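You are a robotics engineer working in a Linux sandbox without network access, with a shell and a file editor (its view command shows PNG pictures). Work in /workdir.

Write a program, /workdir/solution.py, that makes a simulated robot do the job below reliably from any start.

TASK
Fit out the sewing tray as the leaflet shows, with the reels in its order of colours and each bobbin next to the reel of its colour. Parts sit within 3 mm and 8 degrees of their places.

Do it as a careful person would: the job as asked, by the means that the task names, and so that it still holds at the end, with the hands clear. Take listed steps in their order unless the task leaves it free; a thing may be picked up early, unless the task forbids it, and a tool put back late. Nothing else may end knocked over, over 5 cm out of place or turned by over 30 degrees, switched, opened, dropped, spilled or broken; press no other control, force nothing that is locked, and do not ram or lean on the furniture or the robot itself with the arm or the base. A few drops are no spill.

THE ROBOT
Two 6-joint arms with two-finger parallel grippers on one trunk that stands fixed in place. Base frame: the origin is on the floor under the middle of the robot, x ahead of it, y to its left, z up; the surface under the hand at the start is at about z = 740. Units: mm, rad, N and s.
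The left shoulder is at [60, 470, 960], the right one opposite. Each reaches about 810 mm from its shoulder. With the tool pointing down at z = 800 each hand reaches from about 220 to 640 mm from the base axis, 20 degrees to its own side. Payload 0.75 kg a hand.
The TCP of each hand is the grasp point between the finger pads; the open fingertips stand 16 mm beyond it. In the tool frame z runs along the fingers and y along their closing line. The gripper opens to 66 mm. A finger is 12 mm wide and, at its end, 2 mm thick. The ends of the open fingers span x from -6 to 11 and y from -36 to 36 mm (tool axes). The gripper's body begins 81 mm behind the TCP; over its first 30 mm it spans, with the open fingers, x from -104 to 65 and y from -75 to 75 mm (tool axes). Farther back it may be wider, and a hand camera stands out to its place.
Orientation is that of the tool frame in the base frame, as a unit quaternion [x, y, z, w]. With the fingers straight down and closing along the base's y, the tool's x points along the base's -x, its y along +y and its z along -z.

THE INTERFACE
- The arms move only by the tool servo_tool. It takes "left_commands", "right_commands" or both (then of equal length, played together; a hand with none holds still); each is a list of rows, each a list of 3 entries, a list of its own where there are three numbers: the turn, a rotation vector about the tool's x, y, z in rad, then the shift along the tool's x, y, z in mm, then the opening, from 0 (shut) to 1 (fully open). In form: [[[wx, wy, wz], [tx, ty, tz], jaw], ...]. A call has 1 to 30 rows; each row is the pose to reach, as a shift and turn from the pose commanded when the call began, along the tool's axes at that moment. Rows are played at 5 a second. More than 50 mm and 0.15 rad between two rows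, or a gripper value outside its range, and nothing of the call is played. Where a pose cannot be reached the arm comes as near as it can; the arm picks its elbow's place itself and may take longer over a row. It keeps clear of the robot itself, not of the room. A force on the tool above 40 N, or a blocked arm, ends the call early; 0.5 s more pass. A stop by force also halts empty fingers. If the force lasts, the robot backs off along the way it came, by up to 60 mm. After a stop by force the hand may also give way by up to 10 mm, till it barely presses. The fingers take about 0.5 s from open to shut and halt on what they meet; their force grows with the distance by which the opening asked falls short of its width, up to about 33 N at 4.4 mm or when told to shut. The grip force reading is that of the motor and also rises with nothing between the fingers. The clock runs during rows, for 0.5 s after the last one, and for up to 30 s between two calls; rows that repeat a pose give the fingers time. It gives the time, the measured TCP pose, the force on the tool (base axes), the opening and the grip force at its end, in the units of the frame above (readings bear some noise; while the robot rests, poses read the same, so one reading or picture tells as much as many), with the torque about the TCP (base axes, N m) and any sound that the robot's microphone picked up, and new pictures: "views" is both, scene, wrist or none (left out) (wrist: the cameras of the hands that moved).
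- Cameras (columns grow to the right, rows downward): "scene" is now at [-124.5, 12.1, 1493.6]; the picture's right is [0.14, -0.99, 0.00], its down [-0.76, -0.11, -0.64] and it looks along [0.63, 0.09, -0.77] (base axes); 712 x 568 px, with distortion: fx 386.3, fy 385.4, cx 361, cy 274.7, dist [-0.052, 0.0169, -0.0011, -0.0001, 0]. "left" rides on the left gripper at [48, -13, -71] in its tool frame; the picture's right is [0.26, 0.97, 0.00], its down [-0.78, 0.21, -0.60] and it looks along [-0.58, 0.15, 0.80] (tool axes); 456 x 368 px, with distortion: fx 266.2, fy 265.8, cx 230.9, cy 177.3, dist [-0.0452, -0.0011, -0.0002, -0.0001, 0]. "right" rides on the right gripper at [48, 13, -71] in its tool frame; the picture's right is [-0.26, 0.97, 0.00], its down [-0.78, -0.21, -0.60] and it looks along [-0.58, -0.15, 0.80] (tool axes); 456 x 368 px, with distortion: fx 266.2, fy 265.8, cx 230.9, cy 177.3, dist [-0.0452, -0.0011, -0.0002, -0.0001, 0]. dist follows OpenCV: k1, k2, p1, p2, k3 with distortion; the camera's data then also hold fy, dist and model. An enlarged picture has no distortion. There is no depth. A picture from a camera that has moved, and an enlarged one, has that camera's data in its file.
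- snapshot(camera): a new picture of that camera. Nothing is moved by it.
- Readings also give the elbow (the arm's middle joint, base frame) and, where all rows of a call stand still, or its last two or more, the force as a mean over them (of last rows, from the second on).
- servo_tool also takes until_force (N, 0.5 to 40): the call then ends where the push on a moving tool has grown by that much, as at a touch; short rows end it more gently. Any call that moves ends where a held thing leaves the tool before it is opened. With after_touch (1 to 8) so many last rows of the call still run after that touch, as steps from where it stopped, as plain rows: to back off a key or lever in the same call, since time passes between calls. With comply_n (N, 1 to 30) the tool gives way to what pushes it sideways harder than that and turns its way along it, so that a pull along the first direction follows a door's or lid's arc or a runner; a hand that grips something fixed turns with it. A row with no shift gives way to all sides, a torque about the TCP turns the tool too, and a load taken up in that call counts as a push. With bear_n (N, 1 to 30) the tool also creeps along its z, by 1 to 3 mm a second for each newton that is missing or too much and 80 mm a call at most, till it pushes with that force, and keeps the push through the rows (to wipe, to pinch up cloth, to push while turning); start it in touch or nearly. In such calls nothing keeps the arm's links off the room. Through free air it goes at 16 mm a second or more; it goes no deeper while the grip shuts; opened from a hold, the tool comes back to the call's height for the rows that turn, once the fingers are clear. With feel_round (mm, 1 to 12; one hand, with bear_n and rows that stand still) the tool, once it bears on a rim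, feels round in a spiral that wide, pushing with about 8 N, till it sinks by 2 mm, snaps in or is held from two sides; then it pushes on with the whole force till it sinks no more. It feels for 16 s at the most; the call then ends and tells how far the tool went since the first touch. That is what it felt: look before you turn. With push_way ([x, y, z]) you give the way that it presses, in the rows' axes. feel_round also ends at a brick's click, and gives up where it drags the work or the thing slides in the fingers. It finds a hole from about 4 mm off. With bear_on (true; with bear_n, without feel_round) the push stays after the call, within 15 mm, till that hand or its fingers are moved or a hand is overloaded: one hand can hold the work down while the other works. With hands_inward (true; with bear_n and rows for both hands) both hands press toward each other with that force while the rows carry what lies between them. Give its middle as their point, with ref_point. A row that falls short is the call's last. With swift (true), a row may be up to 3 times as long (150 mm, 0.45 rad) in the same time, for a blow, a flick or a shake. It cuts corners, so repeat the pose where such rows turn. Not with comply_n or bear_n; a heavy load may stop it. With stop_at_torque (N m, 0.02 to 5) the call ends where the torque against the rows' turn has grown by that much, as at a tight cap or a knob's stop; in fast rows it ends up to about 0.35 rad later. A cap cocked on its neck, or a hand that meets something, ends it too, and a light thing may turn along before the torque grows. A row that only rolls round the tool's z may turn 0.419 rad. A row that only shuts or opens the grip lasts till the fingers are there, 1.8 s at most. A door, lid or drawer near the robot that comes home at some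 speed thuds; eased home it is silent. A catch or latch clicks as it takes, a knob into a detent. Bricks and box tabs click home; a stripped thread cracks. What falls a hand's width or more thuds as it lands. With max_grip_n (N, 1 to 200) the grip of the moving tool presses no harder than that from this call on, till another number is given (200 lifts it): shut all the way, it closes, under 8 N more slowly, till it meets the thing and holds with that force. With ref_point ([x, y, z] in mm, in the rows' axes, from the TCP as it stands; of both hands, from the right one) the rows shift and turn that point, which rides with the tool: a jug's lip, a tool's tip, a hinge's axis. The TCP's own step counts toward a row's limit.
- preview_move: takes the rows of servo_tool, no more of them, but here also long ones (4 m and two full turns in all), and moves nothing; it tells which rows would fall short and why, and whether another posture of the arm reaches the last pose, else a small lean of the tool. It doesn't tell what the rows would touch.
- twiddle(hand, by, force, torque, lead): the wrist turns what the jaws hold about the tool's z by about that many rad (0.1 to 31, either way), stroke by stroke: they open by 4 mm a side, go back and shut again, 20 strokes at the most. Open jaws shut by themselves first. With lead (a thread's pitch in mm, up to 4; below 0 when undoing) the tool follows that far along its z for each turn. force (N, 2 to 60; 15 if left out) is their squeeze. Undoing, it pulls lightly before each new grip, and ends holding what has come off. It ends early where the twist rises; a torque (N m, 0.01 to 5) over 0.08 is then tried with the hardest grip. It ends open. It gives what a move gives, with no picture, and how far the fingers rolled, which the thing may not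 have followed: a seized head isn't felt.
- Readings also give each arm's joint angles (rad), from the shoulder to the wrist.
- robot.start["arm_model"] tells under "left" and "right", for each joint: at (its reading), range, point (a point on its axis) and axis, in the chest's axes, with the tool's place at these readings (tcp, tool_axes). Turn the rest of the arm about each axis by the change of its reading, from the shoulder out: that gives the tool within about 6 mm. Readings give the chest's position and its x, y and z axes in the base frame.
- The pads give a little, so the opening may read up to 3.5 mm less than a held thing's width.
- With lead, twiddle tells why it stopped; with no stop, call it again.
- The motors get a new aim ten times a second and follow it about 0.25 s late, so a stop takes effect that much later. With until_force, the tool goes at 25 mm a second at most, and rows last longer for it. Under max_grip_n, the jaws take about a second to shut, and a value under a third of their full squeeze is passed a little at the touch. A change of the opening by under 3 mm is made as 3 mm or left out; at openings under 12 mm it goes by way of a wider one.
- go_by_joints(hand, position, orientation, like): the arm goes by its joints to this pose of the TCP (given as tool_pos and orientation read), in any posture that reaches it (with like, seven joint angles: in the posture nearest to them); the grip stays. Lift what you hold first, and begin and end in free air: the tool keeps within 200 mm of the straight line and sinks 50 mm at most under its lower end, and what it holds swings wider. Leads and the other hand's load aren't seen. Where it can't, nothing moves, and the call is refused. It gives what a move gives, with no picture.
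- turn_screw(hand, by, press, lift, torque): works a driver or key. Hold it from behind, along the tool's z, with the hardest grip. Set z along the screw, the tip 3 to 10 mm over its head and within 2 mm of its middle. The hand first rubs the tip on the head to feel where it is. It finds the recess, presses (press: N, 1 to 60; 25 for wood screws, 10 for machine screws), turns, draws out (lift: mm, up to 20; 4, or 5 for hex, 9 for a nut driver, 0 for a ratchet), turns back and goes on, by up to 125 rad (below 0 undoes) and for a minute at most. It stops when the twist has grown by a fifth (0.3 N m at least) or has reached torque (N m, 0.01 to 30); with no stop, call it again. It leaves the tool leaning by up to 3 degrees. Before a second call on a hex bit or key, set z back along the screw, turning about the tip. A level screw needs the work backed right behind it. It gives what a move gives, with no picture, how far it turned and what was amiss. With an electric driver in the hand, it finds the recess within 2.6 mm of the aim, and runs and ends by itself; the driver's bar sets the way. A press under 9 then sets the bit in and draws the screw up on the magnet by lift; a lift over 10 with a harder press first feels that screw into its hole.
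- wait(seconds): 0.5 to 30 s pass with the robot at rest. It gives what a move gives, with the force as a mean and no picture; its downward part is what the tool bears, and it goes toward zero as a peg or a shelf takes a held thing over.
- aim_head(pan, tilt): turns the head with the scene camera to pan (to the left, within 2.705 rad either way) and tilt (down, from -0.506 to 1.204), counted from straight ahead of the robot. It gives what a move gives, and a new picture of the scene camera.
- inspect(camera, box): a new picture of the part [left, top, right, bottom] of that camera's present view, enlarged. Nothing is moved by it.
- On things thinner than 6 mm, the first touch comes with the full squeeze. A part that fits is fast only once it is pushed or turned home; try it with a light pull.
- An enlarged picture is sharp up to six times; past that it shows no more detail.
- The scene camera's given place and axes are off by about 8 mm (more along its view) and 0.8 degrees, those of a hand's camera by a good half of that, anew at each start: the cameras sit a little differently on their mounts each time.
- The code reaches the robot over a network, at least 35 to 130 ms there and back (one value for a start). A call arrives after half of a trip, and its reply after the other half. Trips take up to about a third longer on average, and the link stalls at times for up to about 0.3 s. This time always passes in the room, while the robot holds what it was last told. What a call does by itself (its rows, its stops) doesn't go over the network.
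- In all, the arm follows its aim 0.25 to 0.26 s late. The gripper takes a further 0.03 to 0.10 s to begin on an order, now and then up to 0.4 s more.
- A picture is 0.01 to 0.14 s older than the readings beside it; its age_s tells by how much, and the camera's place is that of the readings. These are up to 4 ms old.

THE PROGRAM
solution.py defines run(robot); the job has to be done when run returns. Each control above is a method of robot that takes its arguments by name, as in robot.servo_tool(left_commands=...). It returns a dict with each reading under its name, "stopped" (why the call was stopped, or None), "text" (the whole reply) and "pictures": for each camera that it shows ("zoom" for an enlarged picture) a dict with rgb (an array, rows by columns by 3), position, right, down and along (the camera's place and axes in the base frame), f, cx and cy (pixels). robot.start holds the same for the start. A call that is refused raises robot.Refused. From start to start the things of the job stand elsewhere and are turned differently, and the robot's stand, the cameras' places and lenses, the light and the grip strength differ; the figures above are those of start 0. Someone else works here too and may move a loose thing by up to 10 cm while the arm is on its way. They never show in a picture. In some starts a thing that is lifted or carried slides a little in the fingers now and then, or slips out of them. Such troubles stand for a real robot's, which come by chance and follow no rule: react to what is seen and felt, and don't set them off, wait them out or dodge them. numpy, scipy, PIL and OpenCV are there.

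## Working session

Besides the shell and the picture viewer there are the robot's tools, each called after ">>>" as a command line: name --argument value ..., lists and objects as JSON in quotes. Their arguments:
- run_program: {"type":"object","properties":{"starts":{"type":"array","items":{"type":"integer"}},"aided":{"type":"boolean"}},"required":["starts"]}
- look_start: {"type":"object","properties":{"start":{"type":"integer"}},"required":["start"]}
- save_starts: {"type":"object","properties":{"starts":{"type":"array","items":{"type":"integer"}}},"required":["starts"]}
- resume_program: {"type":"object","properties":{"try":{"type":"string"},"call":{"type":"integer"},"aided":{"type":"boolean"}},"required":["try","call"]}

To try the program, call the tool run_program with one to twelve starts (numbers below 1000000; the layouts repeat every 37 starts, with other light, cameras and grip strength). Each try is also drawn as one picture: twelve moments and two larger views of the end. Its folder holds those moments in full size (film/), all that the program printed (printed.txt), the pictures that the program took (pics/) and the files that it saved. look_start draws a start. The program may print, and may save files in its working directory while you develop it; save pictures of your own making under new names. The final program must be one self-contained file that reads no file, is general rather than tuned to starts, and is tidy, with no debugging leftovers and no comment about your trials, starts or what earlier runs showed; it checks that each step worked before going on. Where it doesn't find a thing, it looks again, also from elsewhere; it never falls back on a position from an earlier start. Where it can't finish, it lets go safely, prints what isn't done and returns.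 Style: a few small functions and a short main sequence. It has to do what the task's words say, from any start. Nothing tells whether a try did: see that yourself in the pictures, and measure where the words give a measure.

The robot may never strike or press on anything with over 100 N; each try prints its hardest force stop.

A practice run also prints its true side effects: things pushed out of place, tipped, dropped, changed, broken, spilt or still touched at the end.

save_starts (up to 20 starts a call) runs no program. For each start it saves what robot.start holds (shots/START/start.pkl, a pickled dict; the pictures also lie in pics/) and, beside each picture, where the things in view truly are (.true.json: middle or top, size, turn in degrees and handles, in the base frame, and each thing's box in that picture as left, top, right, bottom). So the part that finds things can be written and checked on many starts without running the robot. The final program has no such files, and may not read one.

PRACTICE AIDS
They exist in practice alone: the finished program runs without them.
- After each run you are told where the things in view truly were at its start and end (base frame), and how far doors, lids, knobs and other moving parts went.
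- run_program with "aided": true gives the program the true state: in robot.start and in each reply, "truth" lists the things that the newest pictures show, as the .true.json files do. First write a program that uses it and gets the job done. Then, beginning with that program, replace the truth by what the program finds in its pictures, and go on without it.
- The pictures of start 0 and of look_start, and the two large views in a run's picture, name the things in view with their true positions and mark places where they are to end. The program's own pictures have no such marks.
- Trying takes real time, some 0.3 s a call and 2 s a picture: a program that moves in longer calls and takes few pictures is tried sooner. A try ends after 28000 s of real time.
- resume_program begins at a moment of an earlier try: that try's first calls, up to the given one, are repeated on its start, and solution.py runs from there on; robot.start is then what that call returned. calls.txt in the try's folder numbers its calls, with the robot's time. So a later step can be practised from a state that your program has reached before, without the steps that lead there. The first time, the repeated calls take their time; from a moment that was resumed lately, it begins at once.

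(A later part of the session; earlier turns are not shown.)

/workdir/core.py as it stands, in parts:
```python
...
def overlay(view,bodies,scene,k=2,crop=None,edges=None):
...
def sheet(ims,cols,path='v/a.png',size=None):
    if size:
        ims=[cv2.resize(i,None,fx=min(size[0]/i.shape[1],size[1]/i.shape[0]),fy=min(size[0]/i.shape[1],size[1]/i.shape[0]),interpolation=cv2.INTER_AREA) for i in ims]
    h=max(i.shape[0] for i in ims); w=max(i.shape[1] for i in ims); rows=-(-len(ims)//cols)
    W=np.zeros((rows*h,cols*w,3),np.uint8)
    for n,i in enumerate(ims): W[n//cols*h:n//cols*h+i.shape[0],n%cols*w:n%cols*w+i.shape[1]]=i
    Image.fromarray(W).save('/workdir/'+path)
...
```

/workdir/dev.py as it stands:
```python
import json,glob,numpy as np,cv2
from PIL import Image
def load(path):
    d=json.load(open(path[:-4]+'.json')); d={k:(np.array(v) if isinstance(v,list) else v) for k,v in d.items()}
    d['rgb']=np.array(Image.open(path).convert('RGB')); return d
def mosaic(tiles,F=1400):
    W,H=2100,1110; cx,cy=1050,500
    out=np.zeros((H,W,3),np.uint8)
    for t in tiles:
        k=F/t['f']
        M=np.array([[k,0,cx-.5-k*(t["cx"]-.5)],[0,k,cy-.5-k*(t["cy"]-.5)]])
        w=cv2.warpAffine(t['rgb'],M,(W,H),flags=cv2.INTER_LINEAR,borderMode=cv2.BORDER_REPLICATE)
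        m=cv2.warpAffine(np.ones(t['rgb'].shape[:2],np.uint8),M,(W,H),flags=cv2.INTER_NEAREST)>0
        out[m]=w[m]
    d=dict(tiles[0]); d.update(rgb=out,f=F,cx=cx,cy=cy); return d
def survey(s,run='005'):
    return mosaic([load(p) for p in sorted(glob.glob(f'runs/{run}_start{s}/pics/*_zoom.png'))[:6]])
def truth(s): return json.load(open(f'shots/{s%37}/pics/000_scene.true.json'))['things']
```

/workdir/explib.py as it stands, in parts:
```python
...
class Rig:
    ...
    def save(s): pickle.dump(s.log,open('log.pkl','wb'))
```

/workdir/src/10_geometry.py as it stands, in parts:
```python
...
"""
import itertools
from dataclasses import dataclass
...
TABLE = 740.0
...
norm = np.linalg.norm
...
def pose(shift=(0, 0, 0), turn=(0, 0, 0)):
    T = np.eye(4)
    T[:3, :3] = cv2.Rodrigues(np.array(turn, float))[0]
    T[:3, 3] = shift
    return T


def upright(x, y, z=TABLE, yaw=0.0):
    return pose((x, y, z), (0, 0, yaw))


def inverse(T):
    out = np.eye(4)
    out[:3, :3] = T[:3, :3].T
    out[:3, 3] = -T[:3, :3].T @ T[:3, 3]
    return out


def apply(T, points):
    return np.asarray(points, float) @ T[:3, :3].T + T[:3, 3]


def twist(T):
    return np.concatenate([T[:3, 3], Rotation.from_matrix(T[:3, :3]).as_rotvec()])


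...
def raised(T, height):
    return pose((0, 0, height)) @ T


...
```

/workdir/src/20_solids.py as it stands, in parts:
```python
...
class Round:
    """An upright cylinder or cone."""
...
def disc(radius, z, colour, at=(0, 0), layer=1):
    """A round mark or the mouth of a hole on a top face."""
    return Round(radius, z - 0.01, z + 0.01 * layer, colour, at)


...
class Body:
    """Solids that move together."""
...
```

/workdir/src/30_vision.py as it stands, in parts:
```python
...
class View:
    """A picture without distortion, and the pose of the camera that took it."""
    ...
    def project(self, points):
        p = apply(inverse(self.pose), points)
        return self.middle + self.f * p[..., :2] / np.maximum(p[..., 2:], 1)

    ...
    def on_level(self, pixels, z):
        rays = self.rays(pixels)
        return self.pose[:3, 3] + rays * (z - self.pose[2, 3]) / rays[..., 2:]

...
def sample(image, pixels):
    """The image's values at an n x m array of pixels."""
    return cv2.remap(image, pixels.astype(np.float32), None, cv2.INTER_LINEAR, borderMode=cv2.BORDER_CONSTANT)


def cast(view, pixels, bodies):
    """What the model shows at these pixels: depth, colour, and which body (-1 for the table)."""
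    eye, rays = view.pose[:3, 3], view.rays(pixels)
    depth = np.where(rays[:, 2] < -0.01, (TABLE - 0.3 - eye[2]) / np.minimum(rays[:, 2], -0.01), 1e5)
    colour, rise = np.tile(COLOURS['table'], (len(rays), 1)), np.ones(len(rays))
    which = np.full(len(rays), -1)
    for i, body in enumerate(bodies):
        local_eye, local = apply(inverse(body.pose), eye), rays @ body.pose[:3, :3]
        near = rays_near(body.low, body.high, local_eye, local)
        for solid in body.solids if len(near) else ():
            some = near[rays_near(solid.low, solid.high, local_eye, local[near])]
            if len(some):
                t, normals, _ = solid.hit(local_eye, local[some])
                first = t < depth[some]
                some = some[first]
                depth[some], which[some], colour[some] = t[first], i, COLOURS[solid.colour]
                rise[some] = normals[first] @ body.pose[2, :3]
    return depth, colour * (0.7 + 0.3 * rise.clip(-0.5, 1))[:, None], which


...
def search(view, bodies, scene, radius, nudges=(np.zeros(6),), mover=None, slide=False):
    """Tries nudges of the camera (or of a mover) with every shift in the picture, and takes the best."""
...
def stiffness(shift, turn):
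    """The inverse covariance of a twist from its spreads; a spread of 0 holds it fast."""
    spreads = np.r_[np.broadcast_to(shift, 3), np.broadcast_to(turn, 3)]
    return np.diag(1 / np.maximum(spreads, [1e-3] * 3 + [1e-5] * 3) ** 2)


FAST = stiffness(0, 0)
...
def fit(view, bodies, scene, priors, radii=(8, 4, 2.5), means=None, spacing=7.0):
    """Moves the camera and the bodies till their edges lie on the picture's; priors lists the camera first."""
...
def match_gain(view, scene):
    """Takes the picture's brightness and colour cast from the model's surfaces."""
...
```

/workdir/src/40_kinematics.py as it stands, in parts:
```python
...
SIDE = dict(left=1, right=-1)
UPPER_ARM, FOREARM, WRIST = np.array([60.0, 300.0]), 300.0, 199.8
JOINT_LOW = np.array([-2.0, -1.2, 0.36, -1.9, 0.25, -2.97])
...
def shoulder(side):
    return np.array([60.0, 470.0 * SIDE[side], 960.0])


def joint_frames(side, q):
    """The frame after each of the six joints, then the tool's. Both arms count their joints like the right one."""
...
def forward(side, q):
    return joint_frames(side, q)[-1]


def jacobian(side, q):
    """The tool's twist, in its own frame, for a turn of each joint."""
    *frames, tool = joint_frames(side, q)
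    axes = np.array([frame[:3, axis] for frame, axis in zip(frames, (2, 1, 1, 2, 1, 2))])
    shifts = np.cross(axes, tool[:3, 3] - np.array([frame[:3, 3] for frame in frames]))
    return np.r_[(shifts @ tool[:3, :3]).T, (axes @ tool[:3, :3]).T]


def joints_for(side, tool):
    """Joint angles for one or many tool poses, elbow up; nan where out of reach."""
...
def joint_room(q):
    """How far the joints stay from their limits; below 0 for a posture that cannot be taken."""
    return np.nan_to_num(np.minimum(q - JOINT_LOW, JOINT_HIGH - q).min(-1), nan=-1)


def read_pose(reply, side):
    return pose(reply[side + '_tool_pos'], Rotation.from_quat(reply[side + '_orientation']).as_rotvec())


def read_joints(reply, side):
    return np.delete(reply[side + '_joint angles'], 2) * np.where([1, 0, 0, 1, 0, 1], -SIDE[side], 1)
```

```bash
cd /workdir && cat > src/25_parts.py <<'EOF'
# ---------------------------------------------------------------- the things of the job

COLOURS = {name: np.array(rgb, float) for name, rgb in dict(
    table=(110, 130, 140), tray=(165, 115, 70), felt=(55, 80, 62), wood=(185, 155, 110), ply=(200, 180, 130),
    beech=(180, 145, 95), walnut=(80, 55, 42), steel=(150, 150, 145), brass=(140, 105, 40), hole=(25, 20, 15),
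    red=(150, 40, 40), blue=(45, 75, 140), yellow=(190, 155, 45), green=(55, 115, 55), purple=(95, 60, 115),
    pink=(200, 110, 145), white=(205, 200, 180), teal=(55, 110, 135), plush=(140, 45, 55), paper=(215, 215, 200),
    finger=(35, 35, 35)).items()}
THREADS = ('red', 'blue', 'yellow', 'green', 'purple')
FLOOR, RIM, PITCH, ROW, SLOTS = 7.0, 31.0, 34.0, 30.0, (27.5, 87.5)
BLOCK_HOLE, BLOCK_PEG = (11.0, 11.0), (-12.0, -12.0)


def between_slots(half, slots):
    """The stretches from -half to half that are left by slots of 6 mm."""
    return np.reshape([-half, *(s + d for s in slots for d in (-3, 3)), half], (-1, 2))


def tray_solids():
    """x runs toward the square cells, y toward the row of pegs."""
    solids = [box((-154, 154), (-66.5, 66.5), (0, FLOOR - 0.02), 'tray'),
              box((-145, 145), (-57.5, 57.5), (FLOOR - 0.02, FLOOR), 'felt')]
    for k in (-1, 1):
        walls = [((-154, 154), (61.5 * k, 66.5 * k)), ((149 * k, 154 * k), (-61.5, 61.5))]
        walls += [(xs, (57.5 * k, 61.5 * k)) for xs in between_slots(149, SLOTS)]
        walls += [((145 * k, 149 * k), ys) for ys in between_slots(57.5, [0])]
        solids += [box(xs, ys, (FLOOR, RIM), 'tray') for xs, ys in walls]
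    return (solids + [Round(2.65, FLOOR, 42, 'wood', (PITCH * i - 128, ROW)) for i in range(5)]
            + [Round(3, FLOOR, 18.4, 'wood', (x, -ROW)) for x in (-111, -9)])


def divider_solids(half, notches, whole, notched):
    return ([box((-half, half), (-2.5, 2.5), whole, 'ply')]
            + [box(xs, (-2.5, 2.5), notched, 'ply') for xs in between_slots(half, notches)])


def rack_solids():
    return ([box((-45, 45), (-52, 52), (0, 5), 'walnut')]
            + [box((-45, 45), ys, (5, 12.1), 'walnut') for ys in between_slots(52, (-40, 0, 40))])


def reel_solids(thread):
    return [Round(13.4, 0, 3.2, 'wood'), Round(12.76, 3.2, 38.8, thread), Round(13.4, 38.8, 42, 'wood'),
            disc(10.9, 42, thread), disc(4.8, 42, 'wood', layer=2), disc(3, 42, 'hole', layer=3)]


def bobbin_solids(thread):
    return [Round(10.1, 0, 12, thread), disc(3, 12, 'hole')]


def other_solids():
    return {
        'tray': tray_solids(),
        'rack': rack_solids(),
        'long divider': divider_solids(148.5, SLOTS, (0, 11.5), (11.5, 24)),
        'short divider': divider_solids(61, [0], (12.5, 24), (0, 12.5)),
        'rail': [box((-81, 81), (-13, 13), (0, 33), 'beech')]
        + [Round(2.3, 33, 43, 'steel', (PITCH * i, 0)) for i in range(-2, 3)],
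        'ribbon': [Round(23, 0, 2, 'white'), Round(21.4, 2, 40.5, 'pink'), Round(23, 40.5, 42.5, 'white'),
                   disc(15.9, 42.5, 'pink'), disc(5, 42.5, 'white', layer=2)],
        'canister': [Round(22.7, 0, 3.8, 'steel'), Round(22.7, 3.8, 35.8, 'teal'), Round(22.7, 35.8, 48.5, 'steel'),
                     disc(19, 48.5, 'teal')],
        'pincushion': [Round(22.7, 0, 36, 'walnut'), Round(21.5, 36, 42, 'plush', top_radius=20.5),
                       Round(20.5, 42, 48, 'plush', top_radius=14), Round(14, 48, 51, 'plush', top_radius=4)],
        'block': [box((-26.3, 26.3), (-26.3, 26.3), (0, 35.6), 'walnut'), disc(8.6, 35.6, 'hole', BLOCK_HOLE),
                  Round(5.4, 35.6, 47.7, 'wood', BLOCK_PEG)],
        'needle case': [Round(7.9, 0, 46, 'wood'), Round(7.9, 46, 51, 'teal'), Round(7.9, 51, 58.6, 'wood')],
        'thimble': [Round(9.5, 0, 1.7, 'brass'), Round(8.6, 1.7, 19, 'brass', top_radius=7.1),
                    Round(7.1, 19, 21, 'brass', top_radius=6)]}

EOF
cat > src/50_finding.py <<'EOF'
# ---------------------------------------------------------------- finding things with the head camera

def tones(rgb):
    """Colour relative to the table's, with little weight on brightness."""
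    level = np.log((np.maximum(rgb, 0) + 14) / (COLOURS['table'] + 14))
    return (level - 0.6 * level.mean(-1, keepdims=True)).astype(np.float32)


def shrunk(view, factor):
    small = copy.copy(view)
    small.size, small.f, small.middle = view.size // factor, view.f / factor, (view.middle + 0.5) / factor - 0.5
    width, height = small.size
    small.rgb = cv2.resize(view.rgb[:height * factor, :width * factor], (width, height), interpolation=cv2.INTER_AREA)
    small.slopes = {}
    return small


def window_of(view, body, margin=0):
    """The corners of the part of the picture that a body can cover."""
    pixels = view.project(apply(body.pose, list(itertools.product(*zip(body.low, body.high)))))
    return np.floor(pixels.min(0)).astype(int) - margin, np.ceil(pixels.max(0)).astype(int) + 1 + margin


def sketch(view, bodies, low, high):
    """The tones that the model has in a part of the picture, and which body is seen there."""
    grid = np.stack(np.meshgrid(*map(np.arange, low, high)), -1)
    _, colour, which = cast(view, grid.reshape(-1, 2), bodies)
    return tones(colour).reshape(*grid.shape[:2], 3), which.reshape(grid.shape[:2])


def cut(image, low, high):
    """A part of an image; what lies outside it is zero."""
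    shift = np.array([[1, 0, -low[0]], [0, 1, -low[1]]], float)
    return cv2.warpAffine(image, shift, tuple(map(int, high - low)), flags=cv2.INTER_NEAREST)


class Finder:
    """Explains a picture of the whole table thing by thing."""

    def __init__(self, view):
        self.view, self.known = view, []
        self.spots = np.array(list(itertools.product(np.arange(250, 800, 130), np.arange(-650, 651, 130))), float)
        grid = np.stack(np.meshgrid(np.linspace(260, 700, 30), np.linspace(-500, 500, 60), TABLE), -1)
        view.gain = np.median(sample(view.rgb, view.project(grid[:, :, 0])), (0, 1)) / COLOURS['table']
        self.levels = {factor: shrunk(view, factor) for factor in (2, 4, 8)}
        self.seen = {factor: tones(level.rgb / view.gain) for factor, level in self.levels.items()}
        self.unexplained = {factor: (seen ** 2).sum(2) for factor, seen in self.seen.items()}

    def accept(self, body):
        self.known.append(body)
        for factor, level in self.levels.items():
            low, high = (corner.clip(0, level.size) for corner in window_of(level, body))
            if (high > low).all():
                covered = sketch(level, [body], low, high)[1] >= 0
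                self.unexplained[factor][low[1]:high[1], low[0]:high[0]][covered] = 0

    def guesses(self, body, rests, count):
        """The poses at which the body's colours would explain most."""
        factor = 8 if body.reach > 60 else 4 if body.reach > 20 else 2
        level, seen, found = self.levels[factor], self.seen[factor], []
        for spot in self.spots:
            body.pose = upright(*spot) @ rests[0]
            centre = body.centre()
            reach = np.abs(level.project(centre + [(70, 70, 0), (-70, 70, 0), (70, -70, 0), (-70, -70, 0)])
                           - level.project(centre)).max(0).astype(int)
            for rest in rests:
                body.pose = upright(*spot) @ rest
                low, high = window_of(level, body)
                expected, which = sketch(level, [body], low, high)
                mask, energy = (which >= 0).astype(np.float32), (expected ** 2).sum()
                there, free = (cut(image, low - reach, high + reach) for image in (seen, self.unexplained[factor]))
                misfit = (cv2.matchTemplate((there ** 2).sum(2), mask, cv2.TM_CCORR) + energy
                          - 2 * cv2.matchTemplate(there, expected, cv2.TM_CCORR))
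                score = (np.minimum(cv2.matchTemplate(free, mask, cv2.TM_CCORR), energy) - misfit) / energy
                if score.max() < -0.05 or not free.any():
                    if free.sum() < 0.3 * energy:
                        break
                    continue
                shift = np.unravel_index(score.argmax(), score.shape)[::-1] - reach
                centre = body.centre()
                moved = pose(level.on_level(level.project(centre) + shift, centre[2]) - centre) @ body.pose
                found.append((score.max(), moved))
        chosen = []
        for score, at in sorted(found, key=lambda f: -f[0]):
            if len(chosen) < count and all(norm(at[:3, 3] - other[:3, 3]) > 12 for _, other in chosen):
                chosen.append((score, at))
        return chosen

    def likeness(self, body):
        """How well the colours fit where the body stands, from 0 to 1."""
        level = self.levels[4 if body.reach > 60 else 2]
        low, high = window_of(level, body)
        expected, which = sketch(level, [body] + self.known, low, high)
        there, own = cut(tones(level.rgb / self.view.gain), low, high), which == 0
        return max(0, 1 - ((there - expected)[own] ** 2).sum() / ((expected[own] ** 2).sum() + 1e-6)) * own.any()

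    def settle(self, body, at, turns=(0,)):
        """Fits the body near a guess, trying turns about the vertical; gives the merit and the pose."""
        found = []
        for turn in turns:
            body.pose = turned(at, turn, apply(at, body.middle))
            scene = [body] + self.known
            free = on_table(body, 12, 0.1)
            search(self.levels[2], [body], scene, 7, mover=body)
            body.pose = raised_back(self.view, body, at)
            result = fit(self.view, [body], scene, [FAST, free], (10, 6, 4, 3) if body.reach > 35 else (5, 3))
            found.append((result.support[0] * np.sqrt(self.likeness(body)), body.pose))
        return max(found, key=lambda f: f[0])


def turned(T, angle, about):
    """A pose turned about the vertical through a point."""
    return pose(about, (0, 0, angle)) @ pose(-np.asarray(about)) @ T


def raised_back(view, body, at):
    """Slides a body along the line of sight to the height that it has at a pose."""
    centre = body.centre()
    return pose(view.on_level(view.project(centre), apply(at, body.middle)[2]) - centre) @ body.pose


def on_table(body, shift, turn):
    """The stiffness of a body that can only slide and turn about the vertical."""
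    axes = np.kron(np.eye(2), body.pose[:3, :3])
    return axes.T @ stiffness((shift, shift, 0), (0, 0, turn)) @ axes

EOF
sed -i 's/^import itertools/import copy\nimport itertools/' src/10_geometry.py
cat > t7.py <<'EOF'
from core import *
import sys
S=other_solids()
def yaws(n,span=np.pi,z=0): return [upright(0,0,z,a) for a in np.arange(n)*span/n]
for s in map(int,sys.argv[1:]):
    v=View(survey(s)); t0=time.time(); F=Finder(v); out=[]
    for l in F.levels.values(): l.gain=v.gain
    todo=[('tray',S['tray'],yaws(20),(0,np.pi)),('long divider',S['long divider'],yaws(36,z=5),(0,np.pi)),('rail',S['rail'],yaws(20),(0,)),('short divider',S['short divider'],yaws(20,z=5),(0,)),('short divider',S['short divider'],yaws(20,z=5),(0,))]
    todo+=[(k,S[k],yaws(1),(0,)) for k in('pincushion','ribbon','canister')]+[('block',S['block'],yaws(4,np.pi/2),np.arange(4)*np.pi/2)]
    todo+=[(c+' reel',reel_solids(c),yaws(1),(0,)) for c in THREADS]+[('needle case',S['needle case'],yaws(1),(0,))]+[(c+' bobbin',bobbin_solids(c),yaws(1),(0,)) for c in THREADS]+[('thimble',S['thimble'],yaws(1),(0,))]
    for name,so,rests,turns in todo:
        b=Body(name,so); t1=time.time(); G=F.guesses(b,rests,3); t2=time.time()
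        R=[F.settle(b,g,turns) for _,g in G]
        print(f'{name:14s}',' '.join(f'{g[0]:.2f}/{r[0]:.2f}' for g,r in zip(G,R)),f'   t {t2-t1:.1f} {time.time()-t2:.1f}')
        if R: b.pose=max(R,key=lambda r:r[0])[1]; F.accept(b)
    Image.fromarray(overlay(v,F.known,F.known,1)).save('v/a.png')
EOF
python3 t7.py 0
```

```text
tray           0.75/0.78 0.43/0.47 0.34/0.39    t 9.8 2.0
long divider   0.71/0.74 0.66/0.12 0.63/0.01    t 6.0 0.3
rail           0.69/0.12 0.68/0.12 0.67/0.01    t 2.8 0.2
short divider  0.92/0.36 0.91/0.32 0.91/0.31    t 1.5 0.1
short divider  0.88/0.30 0.87/0.26 0.83/0.27    t 1.8 0.1
pincushion     0.44/0.60 0.34/0.14 0.32/0.03    t 0.2 0.2
ribbon         0.60/0.88 0.25/0.02 0.23/0.07    t 0.2 0.2
canister       0.45/0.73 -0.03/0.00    t 0.2 0.1
block          0.59/0.97 0.57/0.06 0.53/0.10    t 0.7 0.8
red reel       0.60/0.93 0.24/0.33 0.08/0.00    t 0.2 0.2
blue reel      0.62/0.83    t 0.2 0.1
yellow reel    0.75/0.86 0.13/0.02 0.08/0.00    t 0.1 0.2
green reel     0.76/0.87 0.32/0.00 0.24/0.04    t 0.2 0.2
purple reel    0.57/0.88 0.18/0.03 0.18/0.03    t 0.2 0.2
needle case    0.63/0.94 0.63/0.03 0.58/0.00    t 0.2 0.2
red bobbin     0.61/0.95 0.23/0.51 0.15/0.28    t 0.3 0.2
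blue bobbin    0.82/0.91    t 0.3 0.1
yellow bobbin  0.76/0.93 0.07/0.16 0.05/0.02    t 0.3 0.2
green bobbin   0.85/0.94 0.27/0.20 0.27/0.04    t 0.3 0.2
purple bobbin  0.82/0.91 0.28/0.02 0.28/0.03    t 0.3 0.2
thimble        0.46/0.86 0.34/0.02 0.31/0.04    t 0.3 0.2
```

```bash
cd /workdir && cat > t8.py <<'EOF'
from core import *
import core,sys
from multiprocessing import Pool
S=other_solids()
def yaws(n,span=np.pi,z=0): return [upright(0,0,z,a) for a in np.arange(n)*span/n]
_,cams=pickle.load(open('v/trayfit.pkl','rb')); cams=[c[0] for c in cams[27:]]
def one(s):
    v=View(survey(s),cams[s].copy()); F=Finder(v); T=truth(s)
    for l in F.levels.values(): l.gain=v.gain
    def tp(t,z): return upright(*t['centre'][:2],740+z,np.radians(t['yaw']))
    for name,so,at in [('tray',S['tray'],tp(T[0],0)),('long divider',S['long divider'],tp(T[1],5)),('short divider',S['short divider'],tp(T[2],5)),('short divider',S['short divider'],tp(T[3],5)),('rack',S['rack'],tp(T[3],0)),('rail',S['rail'],tp(T[4],0))]:
        b=Body(name,so); b.pose=F.settle(b,at)[1]; F.accept(b)
    todo=[(k,S[k],yaws(1),(0,)) for k in('pincushion','ribbon','canister')]+[('block',S['block'],yaws(4,np.pi/2),np.arange(4)*np.pi/2)]
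    todo+=[(c+' reel',reel_solids(c),yaws(1),(0,)) for c in THREADS]+[('needle case',S['needle case'],yaws(1),(0,))]+[(c+' bobbin',bobbin_solids(c),yaws(1),(0,)) for c in THREADS]+[('thimble',S['thimble'],yaws(1),(0,))]
    o=[]
    for name,so,rests,turns in todo:
        b=Body(name,so); G=F.guesses(b,rests,5); R=[F.settle(b,g,turns) for _,g in G]
        if R: m,b.pose=max(R,key=lambda r:r[0]); o.append(f'{m:.2f}'); F.accept(b)
        else: o.append('--'+name)
    print(s,' '.join(o),v.gain,flush=True)
    return [(b.name,b.pose) for b in F.known],v.gain
if __name__=='__main__':
    with Pool(2) as p: R=p.map(one,range(12))
    pickle.dump(R,open('v/found.pkl','wb'))
EOF
OMP_NUM_THREADS=1 python3 t8.py
```

```text
2 0.59 0.89 0.73 0.97 0.91 0.83 0.86 0.86 0.86 0.86 0.95 0.90 0.88 0.92 0.92 0.77 [1.23 1.13 1.08]
0 0.62 0.89 0.74 0.97 0.93 0.82 0.83 0.87 0.88 0.92 0.95 0.90 0.93 0.94 0.91 0.86 [0.97 0.91 0.86]
1 0.44 0.87 0.77 0.97 0.92 0.82 0.82 0.87 0.87 0.79 0.95 0.91 0.91 0.92 0.90 0.76 [1.19 1.04 0.93]
3 0.68 0.88 0.74 0.98 0.93 0.81 0.72 0.87 0.87 0.12 0.95 0.91 0.90 0.92 0.92 0.84 [0.97 0.86 0.76]
6 0.60 0.88 0.74 0.96 0.89 0.77 0.79 0.84 0.84 0.13 0.94 0.90 0.90 0.92 0.91 0.86 [1.3  1.17 1.1 ]
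4 0.56 0.88 0.79 0.82 0.89 0.80 0.71 0.86 0.82 0.89 0.94 0.90 0.90 0.93 0.92 0.78 [1.32 1.19 1.09]
5 0.72 0.91 0.50 0.92 0.92 0.81 0.85 0.86 0.87 0.91 0.95 0.90 0.94 0.93 0.90 0.78 [0.9  0.86 0.84]
7 0.60 0.91 0.78 0.86 0.91 0.83 0.82 0.87 0.87 0.89 0.95 0.89 0.93 0.92 0.91 0.79 [0.84 0.78 0.74]
8 0.68 0.87 0.78 0.96 0.89 0.85 0.80 0.85 0.85 0.22 0.94 0.91 0.94 0.92 0.88 0.71 [1.45 1.31 1.24]
10 0.65 0.91 0.77 0.96 0.93 0.81 0.74 0.89 0.83 0.84 0.94 0.90 0.92 0.93 0.86 0.71 [1.12 0.95 0.87]
9 0.60 0.86 0.79 0.95 0.89 0.80 0.73 0.87 0.84 0.74 0.95 0.90 0.94 0.93 0.90 0.84 [1.34 1.13 1.  ]
11 0.58 0.88 0.79 0.94 0.89 0.83 0.80 0.86 0.81 0.64 0.94 0.89 0.90 0.89 0.87 0.84 [0.57 0.52 0.48]
```

```bash
cd /workdir && cat > t9.py <<'EOF'
from core import *
import collections
S=other_solids()
for c in THREADS: S[c+' reel']=reel_solids(c); S[c+' bobbin']=bobbin_solids(c)
_,cams=pickle.load(open('v/trayfit.pkl','rb')); cams=[c[0] for c in cams[27:]]
R=pickle.load(open('v/found.pkl','rb')); D=collections.defaultdict(list)
for s,(found,gain) in enumerate(R):
    v=View(survey(s),cams[s]); B=[Body(n,S[n],p) for n,p in found]
    flat=[Body(b.name+':'+so.colour,[so],b.pose) for b in B for so in b.solids]
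    for b in B:
        if b.name=='needle case' and s in(3,6,8): continue
        lo,hi=window_of(v,b); lo=lo.clip(0); hi=np.minimum(hi,v.size); g=np.stack(np.meshgrid(*(np.arange(a,c,2) for a,c in zip(lo,hi))),-1).reshape(-1,2)
        _,col,w=cast(v,g,flat); px=v.rgb[g[:,1],g[:,0]]/gain
        for i in np.unique(w):
            if i<0 or not flat[i].name.startswith(b.name+':'): continue
            sh=col[:,0]/COLOURS[flat[i].solids[0].colour][0]
            for k,m in(('top',sh>0.93),('side',sh<0.8)):
                m=m&(w==i)
                if m.sum()>5: D[flat[i].name,k].append(np.median(px[m],0))
for k in sorted(D): a=np.array(D[k]); print(f'{k[0]:26s}{k[1]:5s}',np.median(a,0).round(),(a.std(0)/a.mean(0)).round(2)[1])
EOF
python3 t9.py
```

```text
block:hole                top   [30. 17.  8.] 0.19
block:walnut              side  [56. 44. 37.] 0.08
block:walnut              top   [79. 58. 44.] 0.05
block:wood                side  [123. 106.  74.] 0.06
block:wood                top   [175. 160. 116.] 0.04
blue bobbin:blue          side  [25. 41. 76.] 0.08
blue bobbin:blue          top   [ 53.  81. 144.] 0.02
blue bobbin:hole          top   [ 9. 21. 53.] 0.15
blue reel:blue            side  [28. 45. 82.] 0.05
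blue reel:blue            top   [ 59.  83. 140.] 0.02
blue reel:hole            top   [62. 47. 28.] 0.11
blue reel:wood            side  [109.  95.  74.] 0.23
blue reel:wood            top   [122. 117. 120.] 0.14
canister:steel            side  [87. 97. 91.] 0.12
canister:steel            top   [130. 133. 120.] 0.05
canister:teal             side  [ 44.  79. 101.] 0.07
canister:teal             top   [ 65. 106. 132.] 0.04
green bobbin:green        side  [31. 64. 34.] 0.06
green bobbin:green        top   [ 63. 121.  63.] 0.03
green bobbin:hole         top   [13. 36. 11.] 0.1
green reel:green          side  [34. 69. 35.] 0.06
green reel:green          top   [ 69. 122.  66.] 0.02
green reel:hole           top   [62. 48. 26.] 0.09
green reel:wood           side  [115. 105.  79.] 0.22
green reel:wood           top   [132. 136. 100.] 0.1
long divider:ply          side  [121. 110.  79.] 0.13
long divider:ply          top   [187. 180. 141.] 0.23
needle case:teal          side  [56. 96. 89.] 0.07
needle case:wood          side  [128. 110.  76.] 0.15
needle case:wood          top   [171. 151. 104.] 0.03
pincushion:plush          side  [98. 55. 56.] 0.05
pincushion:plush          top   [130.  66.  69.] 0.07
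pincushion:walnut         side  [55. 44. 36.] 0.05
pincushion:walnut         top   [59. 42. 31.] 0.06
purple bobbin:hole        top   [28. 14. 36.] 0.23
purple bobbin:purple      side  [46. 32. 62.] 0.1
purple bobbin:purple      top   [ 98.  69. 124.] 0.03
purple reel:hole          top   [63. 48. 32.] 0.12
purple reel:purple        side  [55. 37. 70.] 0.08
purple reel:purple        top   [ 99.  72. 117.] 0.02
purple reel:wood          side  [113. 101.  78.] 0.23
purple reel:wood          top   [136. 117. 116.] 0.15
rack:walnut               side  [50. 42. 35.] 0.33
rack:walnut               top   [66. 49. 36.] 0.47
rail:beech                side  [107.  92.  65.] 0.1
rail:beech                top   [172. 155. 111.] 0.02
rail:steel                side  [116. 101.  70.] 0.05
rail:steel                top   [134. 135. 125.] 0.13
red bobbin:hole           top   [56.  8.  7.] 0.32
red bobbin:red            side  [74. 25. 26.] 0.16
red bobbin:red            top   [154.  51.  50.] 0.05
red reel:hole             top   [68. 54. 34.] 0.08
red reel:red              side  [89. 27. 29.] 0.1
red reel:red              top   [154.  57.  56.] 0.03
red reel:wood             side  [111.  99.  76.] 0.22
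red reel:wood             top   [163. 124. 100.] 0.13
ribbon:pink               side  [139.  89. 106.] 0.07
ribbon:pink               top   [188. 124. 148.] 0.06
ribbon:white              side  [139. 140. 136.] 0.22
ribbon:white              top   [191. 198. 184.] 0.22
short divider:ply         side  [102.  91.  65.] 0.18
short divider:ply         top   [197. 191. 151.] 0.05
thimble:brass             side  [79. 76. 42.] 0.07
thimble:brass             top   [116. 100.  47.] 0.12
tray:felt                 top   [62. 79. 69.] 0.02
tray:tray                 side  [85. 64. 39.] 0.23
tray:tray                 top   [147. 113.  72.] 0.16
tray:wood                 side  [106.  90.  62.] 0.23
tray:wood                 top   [158. 140. 102.] 0.11
yellow bobbin:hole        top   [69. 51.  3.] 0.09
yellow bobbin:yellow      side  [99. 86. 25.] 0.06
yellow bobbin:yellow      top   [190. 167.  47.] 0.01
yellow reel:hole          top   [70. 55. 27.] 0.18
yellow reel:wood          side  [104.  90.  69.] 0.16
yellow reel:wood          top   [162. 145.  80.] 0.21
yellow reel:yellow        side  [118.  98.  27.] 0.05
yellow reel:yellow        top   [186. 165.  56.] 0.02
```

```bash
cd /workdir && python3 - <<'EOF'
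import re
s=open('src/25_parts.py').read()
a=s.index('    table=(110'); b=s.index('THREADS')
s=s[:a]+'''    table=(110, 130, 140), tray=(150, 114, 72), felt=(62, 79, 69), wood=(180, 160, 116), ply=(197, 188, 145),
    walnut=(80, 60, 46), steel=(135, 140, 128), brass=(122, 108, 52), hole=(40, 32, 22), paper=(215, 220, 210),
    red=(152, 52, 51), blue=(52, 80, 142), yellow=(190, 165, 49), green=(62, 120, 62), purple=(96, 67, 120),
    pink=(200, 128, 155), white=(200, 207, 195), teal=(68, 114, 145), plush=(135, 68, 72),
    finger=(35, 35, 35)).items()}
'''+s[b:]
s=s.replace("'beech'","'wood'")
open('src/25_parts.py','w').write(s)
s=open('src/30_vision.py').read().replace('(0.7 + 0.3 * rise.clip(-0.5, 1))','(0.6 + 0.4 * rise.clip(-0.3, 1))')
open('src/30_vision.py','w').write(s)
EOF
cat > t10.py <<'EOF'
from core import *
S=other_solids()
for c in THREADS: S[c+' reel']=reel_solids(c); S[c+' bobbin']=bobbin_solids(c)
_,cams=pickle.load(open('v/trayfit.pkl','rb')); cams=[c[0] for c in cams[27:]]
found,gain=pickle.load(open('v/found.pkl','rb'))[0]; P=dict(found)
L=pickle.load(open('runs/007_start0/log.pkl','rb'))
Z={e['tag']:e['r']['pictures']['zoom'] for e in L[:12] if 'zoom' in e['r']['pictures']}
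ims=[]
for k,n in dict(reel='red reel',bobbin='green bobbin',cushion='pincushion',tin='canister',ribbon='ribbon',block='block',case='needle case',thimble='thimble').items():
    v=View(Z[k],cams[0].copy()); b=Body(n,S[n],P[n].copy()); match_gain(v,[b])
    search(v,[b],[b],14,mover=b); r=fit(v,[b],[b],[FAST,on_table(b,9,0.1)],(8,5,3,2))
    lo,hi=window_of(v,b,4); lo=lo.clip(0); K=int(420/(hi-lo).max()+0.5)
    im=overlay(v,[b],[b],K)[lo[1]*K:hi[1]*K,lo[0]*K:hi[0]*K]; ims.append(im); print(n,r.support)
sheet(ims,4,size=(420,440))
EOF
python3 t10.py
```

```text
red reel [0.87]
green bobbin [0.98]
pincushion [0.44]
canister [0.76]
ribbon [0.86]
block [1.]
needle case [0.85]
thimble [0.77]
```

View /workdir/v/a.png

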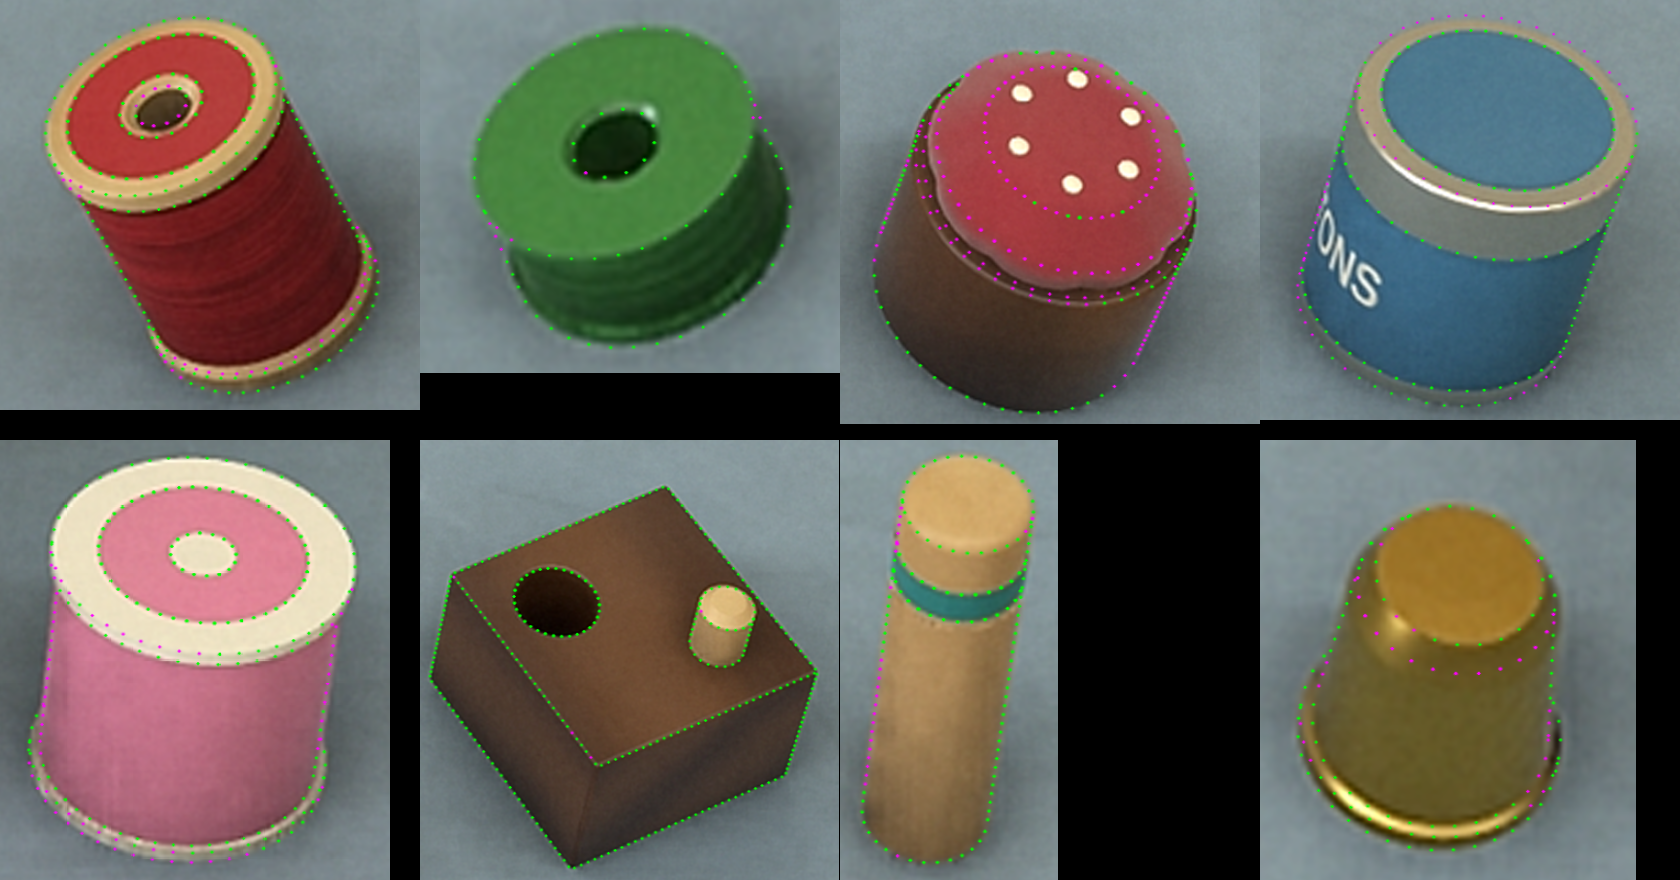

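```bash
cd /workdir
cat > build.sh <<'EOF'
#!/bin/bash
# usage: build.sh [extra files appended after src/*.py]
cd /workdir
python3 - "$@" <<'PY'
import glob,sys
parts=[open(f).read().strip('\n') for f in sorted(glob.glob('src/[0-9]*.py'))+sys.argv[1:]]
open('solution.py','w').write('\n\n\n'.join(parts)+'\n')
PY
python3 -c "import ast;ast.parse(open('/workdir/solution.py').read())" && wc -l solution.py
EOF
chmod +x build.sh; mkdir -p exp
python3 - <<'EOF'
from core import *
# FK residual regression
rows=[]
for f in ('runs/006_start0/log.pkl','runs/007_start0/log.pkl'):
    for e in pickle.load(open(f,'rb')):
        r=e['r']; h=e['h']; q=read_joints(r,h); T=read_pose(r,h); F=forward(h,q); fr=joint_frames(h,q)
        rows.append((T[:3,3]-F[:3,3], np.c_[np.eye(3)[:,[0,2]],np.array([0,SIDE[h],0]),fr[1][:3,0],fr[1][:3,2],fr[2][:3,2],F[:3,2]], twist(inverse(F)@T)[3:]))
b=np.concatenate([r[0] for r in rows]); A=np.concatenate([r[1] for r in rows]); x=np.linalg.lstsq(A,b,rcond=None)[0]
print(x,(b-A@x).std(),b.std(),np.array([r[2] for r in rows]).std(0)*1000)
for s in (0,5,9,20):
    d=pickle.load(open(f'shots/{s}/start.pkl','rb')); print(d['chest position'],d['pictures']['scene']['rgb'].shape,d['pictures']['left']['rgb'].shape,d['pictures']['left']['f'],d['head pan, tilt'])
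print(d['arm_model']['right'])
EOF
```

```text
[ 0.03  0.04 -0.05 -0.55  0.04  0.09 -0.05] 0.296374440450992 0.3996671570238947 [1.01 1.17 1.38]
[-0.1, 0.0, 960.0] (568, 712, 3) (368, 456, 3) 266.2 [0.145, 0.88]
[-0.0, 0.2, 960.2] (568, 712, 3) (368, 456, 3) 266.2 [-0.103, 0.817]
[0.0, -0.0, 960.0] (568, 712, 3) (368, 456, 3) 266.2 [-0.178, 1.004]
[-0.1, -0.1, 960.2] (568, 712, 3) (368, 456, 3) 266.2 [0.094, 0.918]
{'at': [1.07373, 0.41556, 0.0, 1.07652, 0.00244, 1.6633, 1.07006], 'range': [[-3.05433, 3.05433], [-1.81514, 1.22173], [0.0, 0.0], [0.03491, 3.10669], [-3.05433, 3.05433], [-1.8326, 2.19911], [-3.05433, 3.05433]], 'point': [[60.0, -470.0, -48.0], [60.0, -470.0, 0.0], [60.0, -470.0, 0.0], [143.7, -315.6, 250.4], [238.8, -140.4, 266.1], [286.4, -52.8, 274.0], [285.4, -53.9, 169.3]], 'axis': [[0.0, 0.0, 1.0], [-0.879, 0.4769, 0.0], [0.0, 0.0, 0.0], [-0.879, 0.4769, 0.0], [0.4754, 0.8763, 0.0786], [-0.8791, 0.4767, 0.0025], [-0.0088, -0.0109, -0.9999]], 'slides': [False, False, False, False, False, False, False], 'tcp': [284.7, -54.9, 74.3], 'tool_axes': [[-1.0, -0.003, 0.008], [-0.0031, 0.9999, -0.0109], [-0.008, -0.0109, -0.9999]]}
```

```bash
cd /workdir && sed -i 's/np.array(\[60.0, 300.0\]), 300.0, 199.8/np.array([59.5, 300.0]), 300.0, 199.8/' src/40_kinematics.py && python3 - <<'EOF'
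s=open('src/40_kinematics.py').read()
a=s.index('def read_joints')
s=s[:a]+'''def read_joints(reply, side):
    """The joint readings, made finer by the reading of the tool's pose."""
    q = np.delete(reply[side + '_joint angles'], 2) * np.where([1, 0, 0, 1, 0, 1], -SIDE[side], 1)
    rows, weights = jacobian(side, q), stiffness(0.06, 6e-4)
    miss = twist(inverse(forward(side, q)) @ read_pose(reply, side))
    return q + np.linalg.solve(rows.T @ weights @ rows + np.eye(6) / 3e-4 ** 2, rows.T @ weights @ miss)
'''
open('src/40_kinematics.py','w').write(s)
EOF
cat > exp/e1.py <<'EOF'
import pickle
def tool_at(side,p,tilt,roll,dyaw=0):
    az=np.arctan2(*(np.array(p)-shoulder(side))[1::-1])+dyaw
    return pose(p,(0,0,az))@pose(turn=(0,np.pi-tilt,0))@pose(turn=(0,0,roll))
class Rig:
    def __init__(s,robot,side):
        s.robot,s.side=robot,side; s.aim=read_pose(robot.start,side); s.u=joints_for(side,s.aim); s.log=[]; s.q=read_joints(robot.start,side)
    def play(s,us,tag,views='none'):
        for i in range(0,len(us),20):
            part=us[i:i+20]; P=[forward(s.side,u) for u in part]; tw=[twist(inverse(s.aim)@p) for p in P]
            r=s.robot.servo_tool(**{s.side+'_commands':[[list(t[3:]),list(t[:3]),1.0] for t in tw]},views=views if i+20>=len(us) else 'none')
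            s.aim=P[-1]; s.u=part[-1]; s.rec(tag,r,np.array(part))
    def rec(s,tag,r,us):
        s.q=read_joints(r,s.side); s.log.append(dict(tag=tag,us=us,r=r,side=s.side))
        if r['stopped']: print('stopped',tag,r['stopped'])
    def go(s,q,tag,views='none',hold=2):
        d=q-s.u; n=1
        while True:
            us=[s.u+d*(i+1)/n for i in range(n)]; P=[s.aim]+[forward(s.side,u) for u in us]
            tw=np.array([twist(inverse(a)@b) for a,b in zip(P,P[1:])])
            if norm(tw[:,:3],axis=1).max()<42 and norm(tw[:,3:],axis=1).max()<0.11: break
            n+=1
        s.play(us+[q]*hold,tag,views)
def run(robot):
    rng=np.random.default_rng(int(robot.start['right_tool_pos'][0]*10)); out=[]
    G={h:Rig(robot,h) for h in SIDE}
    for h,g in G.items(): g.go(joints_for(h,tool_at(h,[300,560*SIDE[h],1050],0,0)),'park')
    p=robot.aim_head(pan=0.0,tilt=0.8)['pictures']['scene']; w,hh=712*p['f']/1250,568*p['f']/1250; tiles=[]
    for dv in (-0.5,0.5):
        for du in (-1,0,1):
            u=p['cx']+du*(w-6); v=p['cy']+dv*(hh-6)+0.03*p['f']
            tiles.append(robot.inspect(camera='scene',box=[int(u-w/2),int(v-hh/2),int(u+w/2),int(v+hh/2)])['pictures']['zoom'])
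    t=[t for t in robot.start['truth'] if t['name']=='sewing tray'][0]; C=np.array(t['centre'])
    for h,g in G.items():
        park=g.u.copy(); k=0
        while k<16:
            X=C+[rng.uniform(-170,30),rng.uniform(-150,150),0]; T=tool_at(h,X,rng.uniform(0,0.6),rng.choice([2.8,-2.8,rng.uniform(-2.8,2.8)]),rng.uniform(-.5,.5))
            T[:3,3]=X-T[:3,:3]@np.array([-0.58,0.15*SIDE[h],0.8])*rng.uniform(110,170); q=joints_for(h,T)
            if joint_room(q)<0.03 or T[2,3]<850 or apply(T,[-104,0,-85])[2]<850 or T[0,3]>590: continue
            if min(min(apply(forward(h,g.u+(q-g.u)*a),[[0,0,0],[-104,0,-85]])[:,2]) for a in np.linspace(0,1,12))<835: continue
            g.go(q,'view','wrist',3); k+=1
        T=tool_at(h,C+[-50,50*SIDE[h],95],0.45,2.7); q=joints_for(h,T)
        if joint_room(q)>0:
            g.go(joints_for(h,raised(T,50)),'up'); g.go(q,'base','wrist')
            r=robot.go_by_joints(hand=h,position=list(T[:3,3]+[0,0,10]),orientation=list(Rotation.from_matrix(T[:3,:3]).as_quat()))
            g.aim=raised(T,10); g.u=joints_for(h,g.aim); g.rec('joints',r,np.array([g.u]))
            q0=g.q.copy(); centre=np.array([0,-12,0,-10,-6,0])*1e-3; band=np.array([4,19,10,8,5,5])*1e-3
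            for k in range(36):
                u=0.7*g.q+0.3*q0+centre+band*rng.uniform(-1.5,1.5,6)
                g.play([u]*rng.choice([1,1,3,8]),'step','wrist' if k%2 else 'none')
            g.go(joints_for(h,raised(T,90)),'up')
        g.go(park,'park'); out+=g.log
    pickle.dump(dict(log=out,tiles=tiles,truth=robot.start['truth']),open('log.pkl','wb'))
EOF
./build.sh exp/e1.py
```

```text
753 solution.py
```

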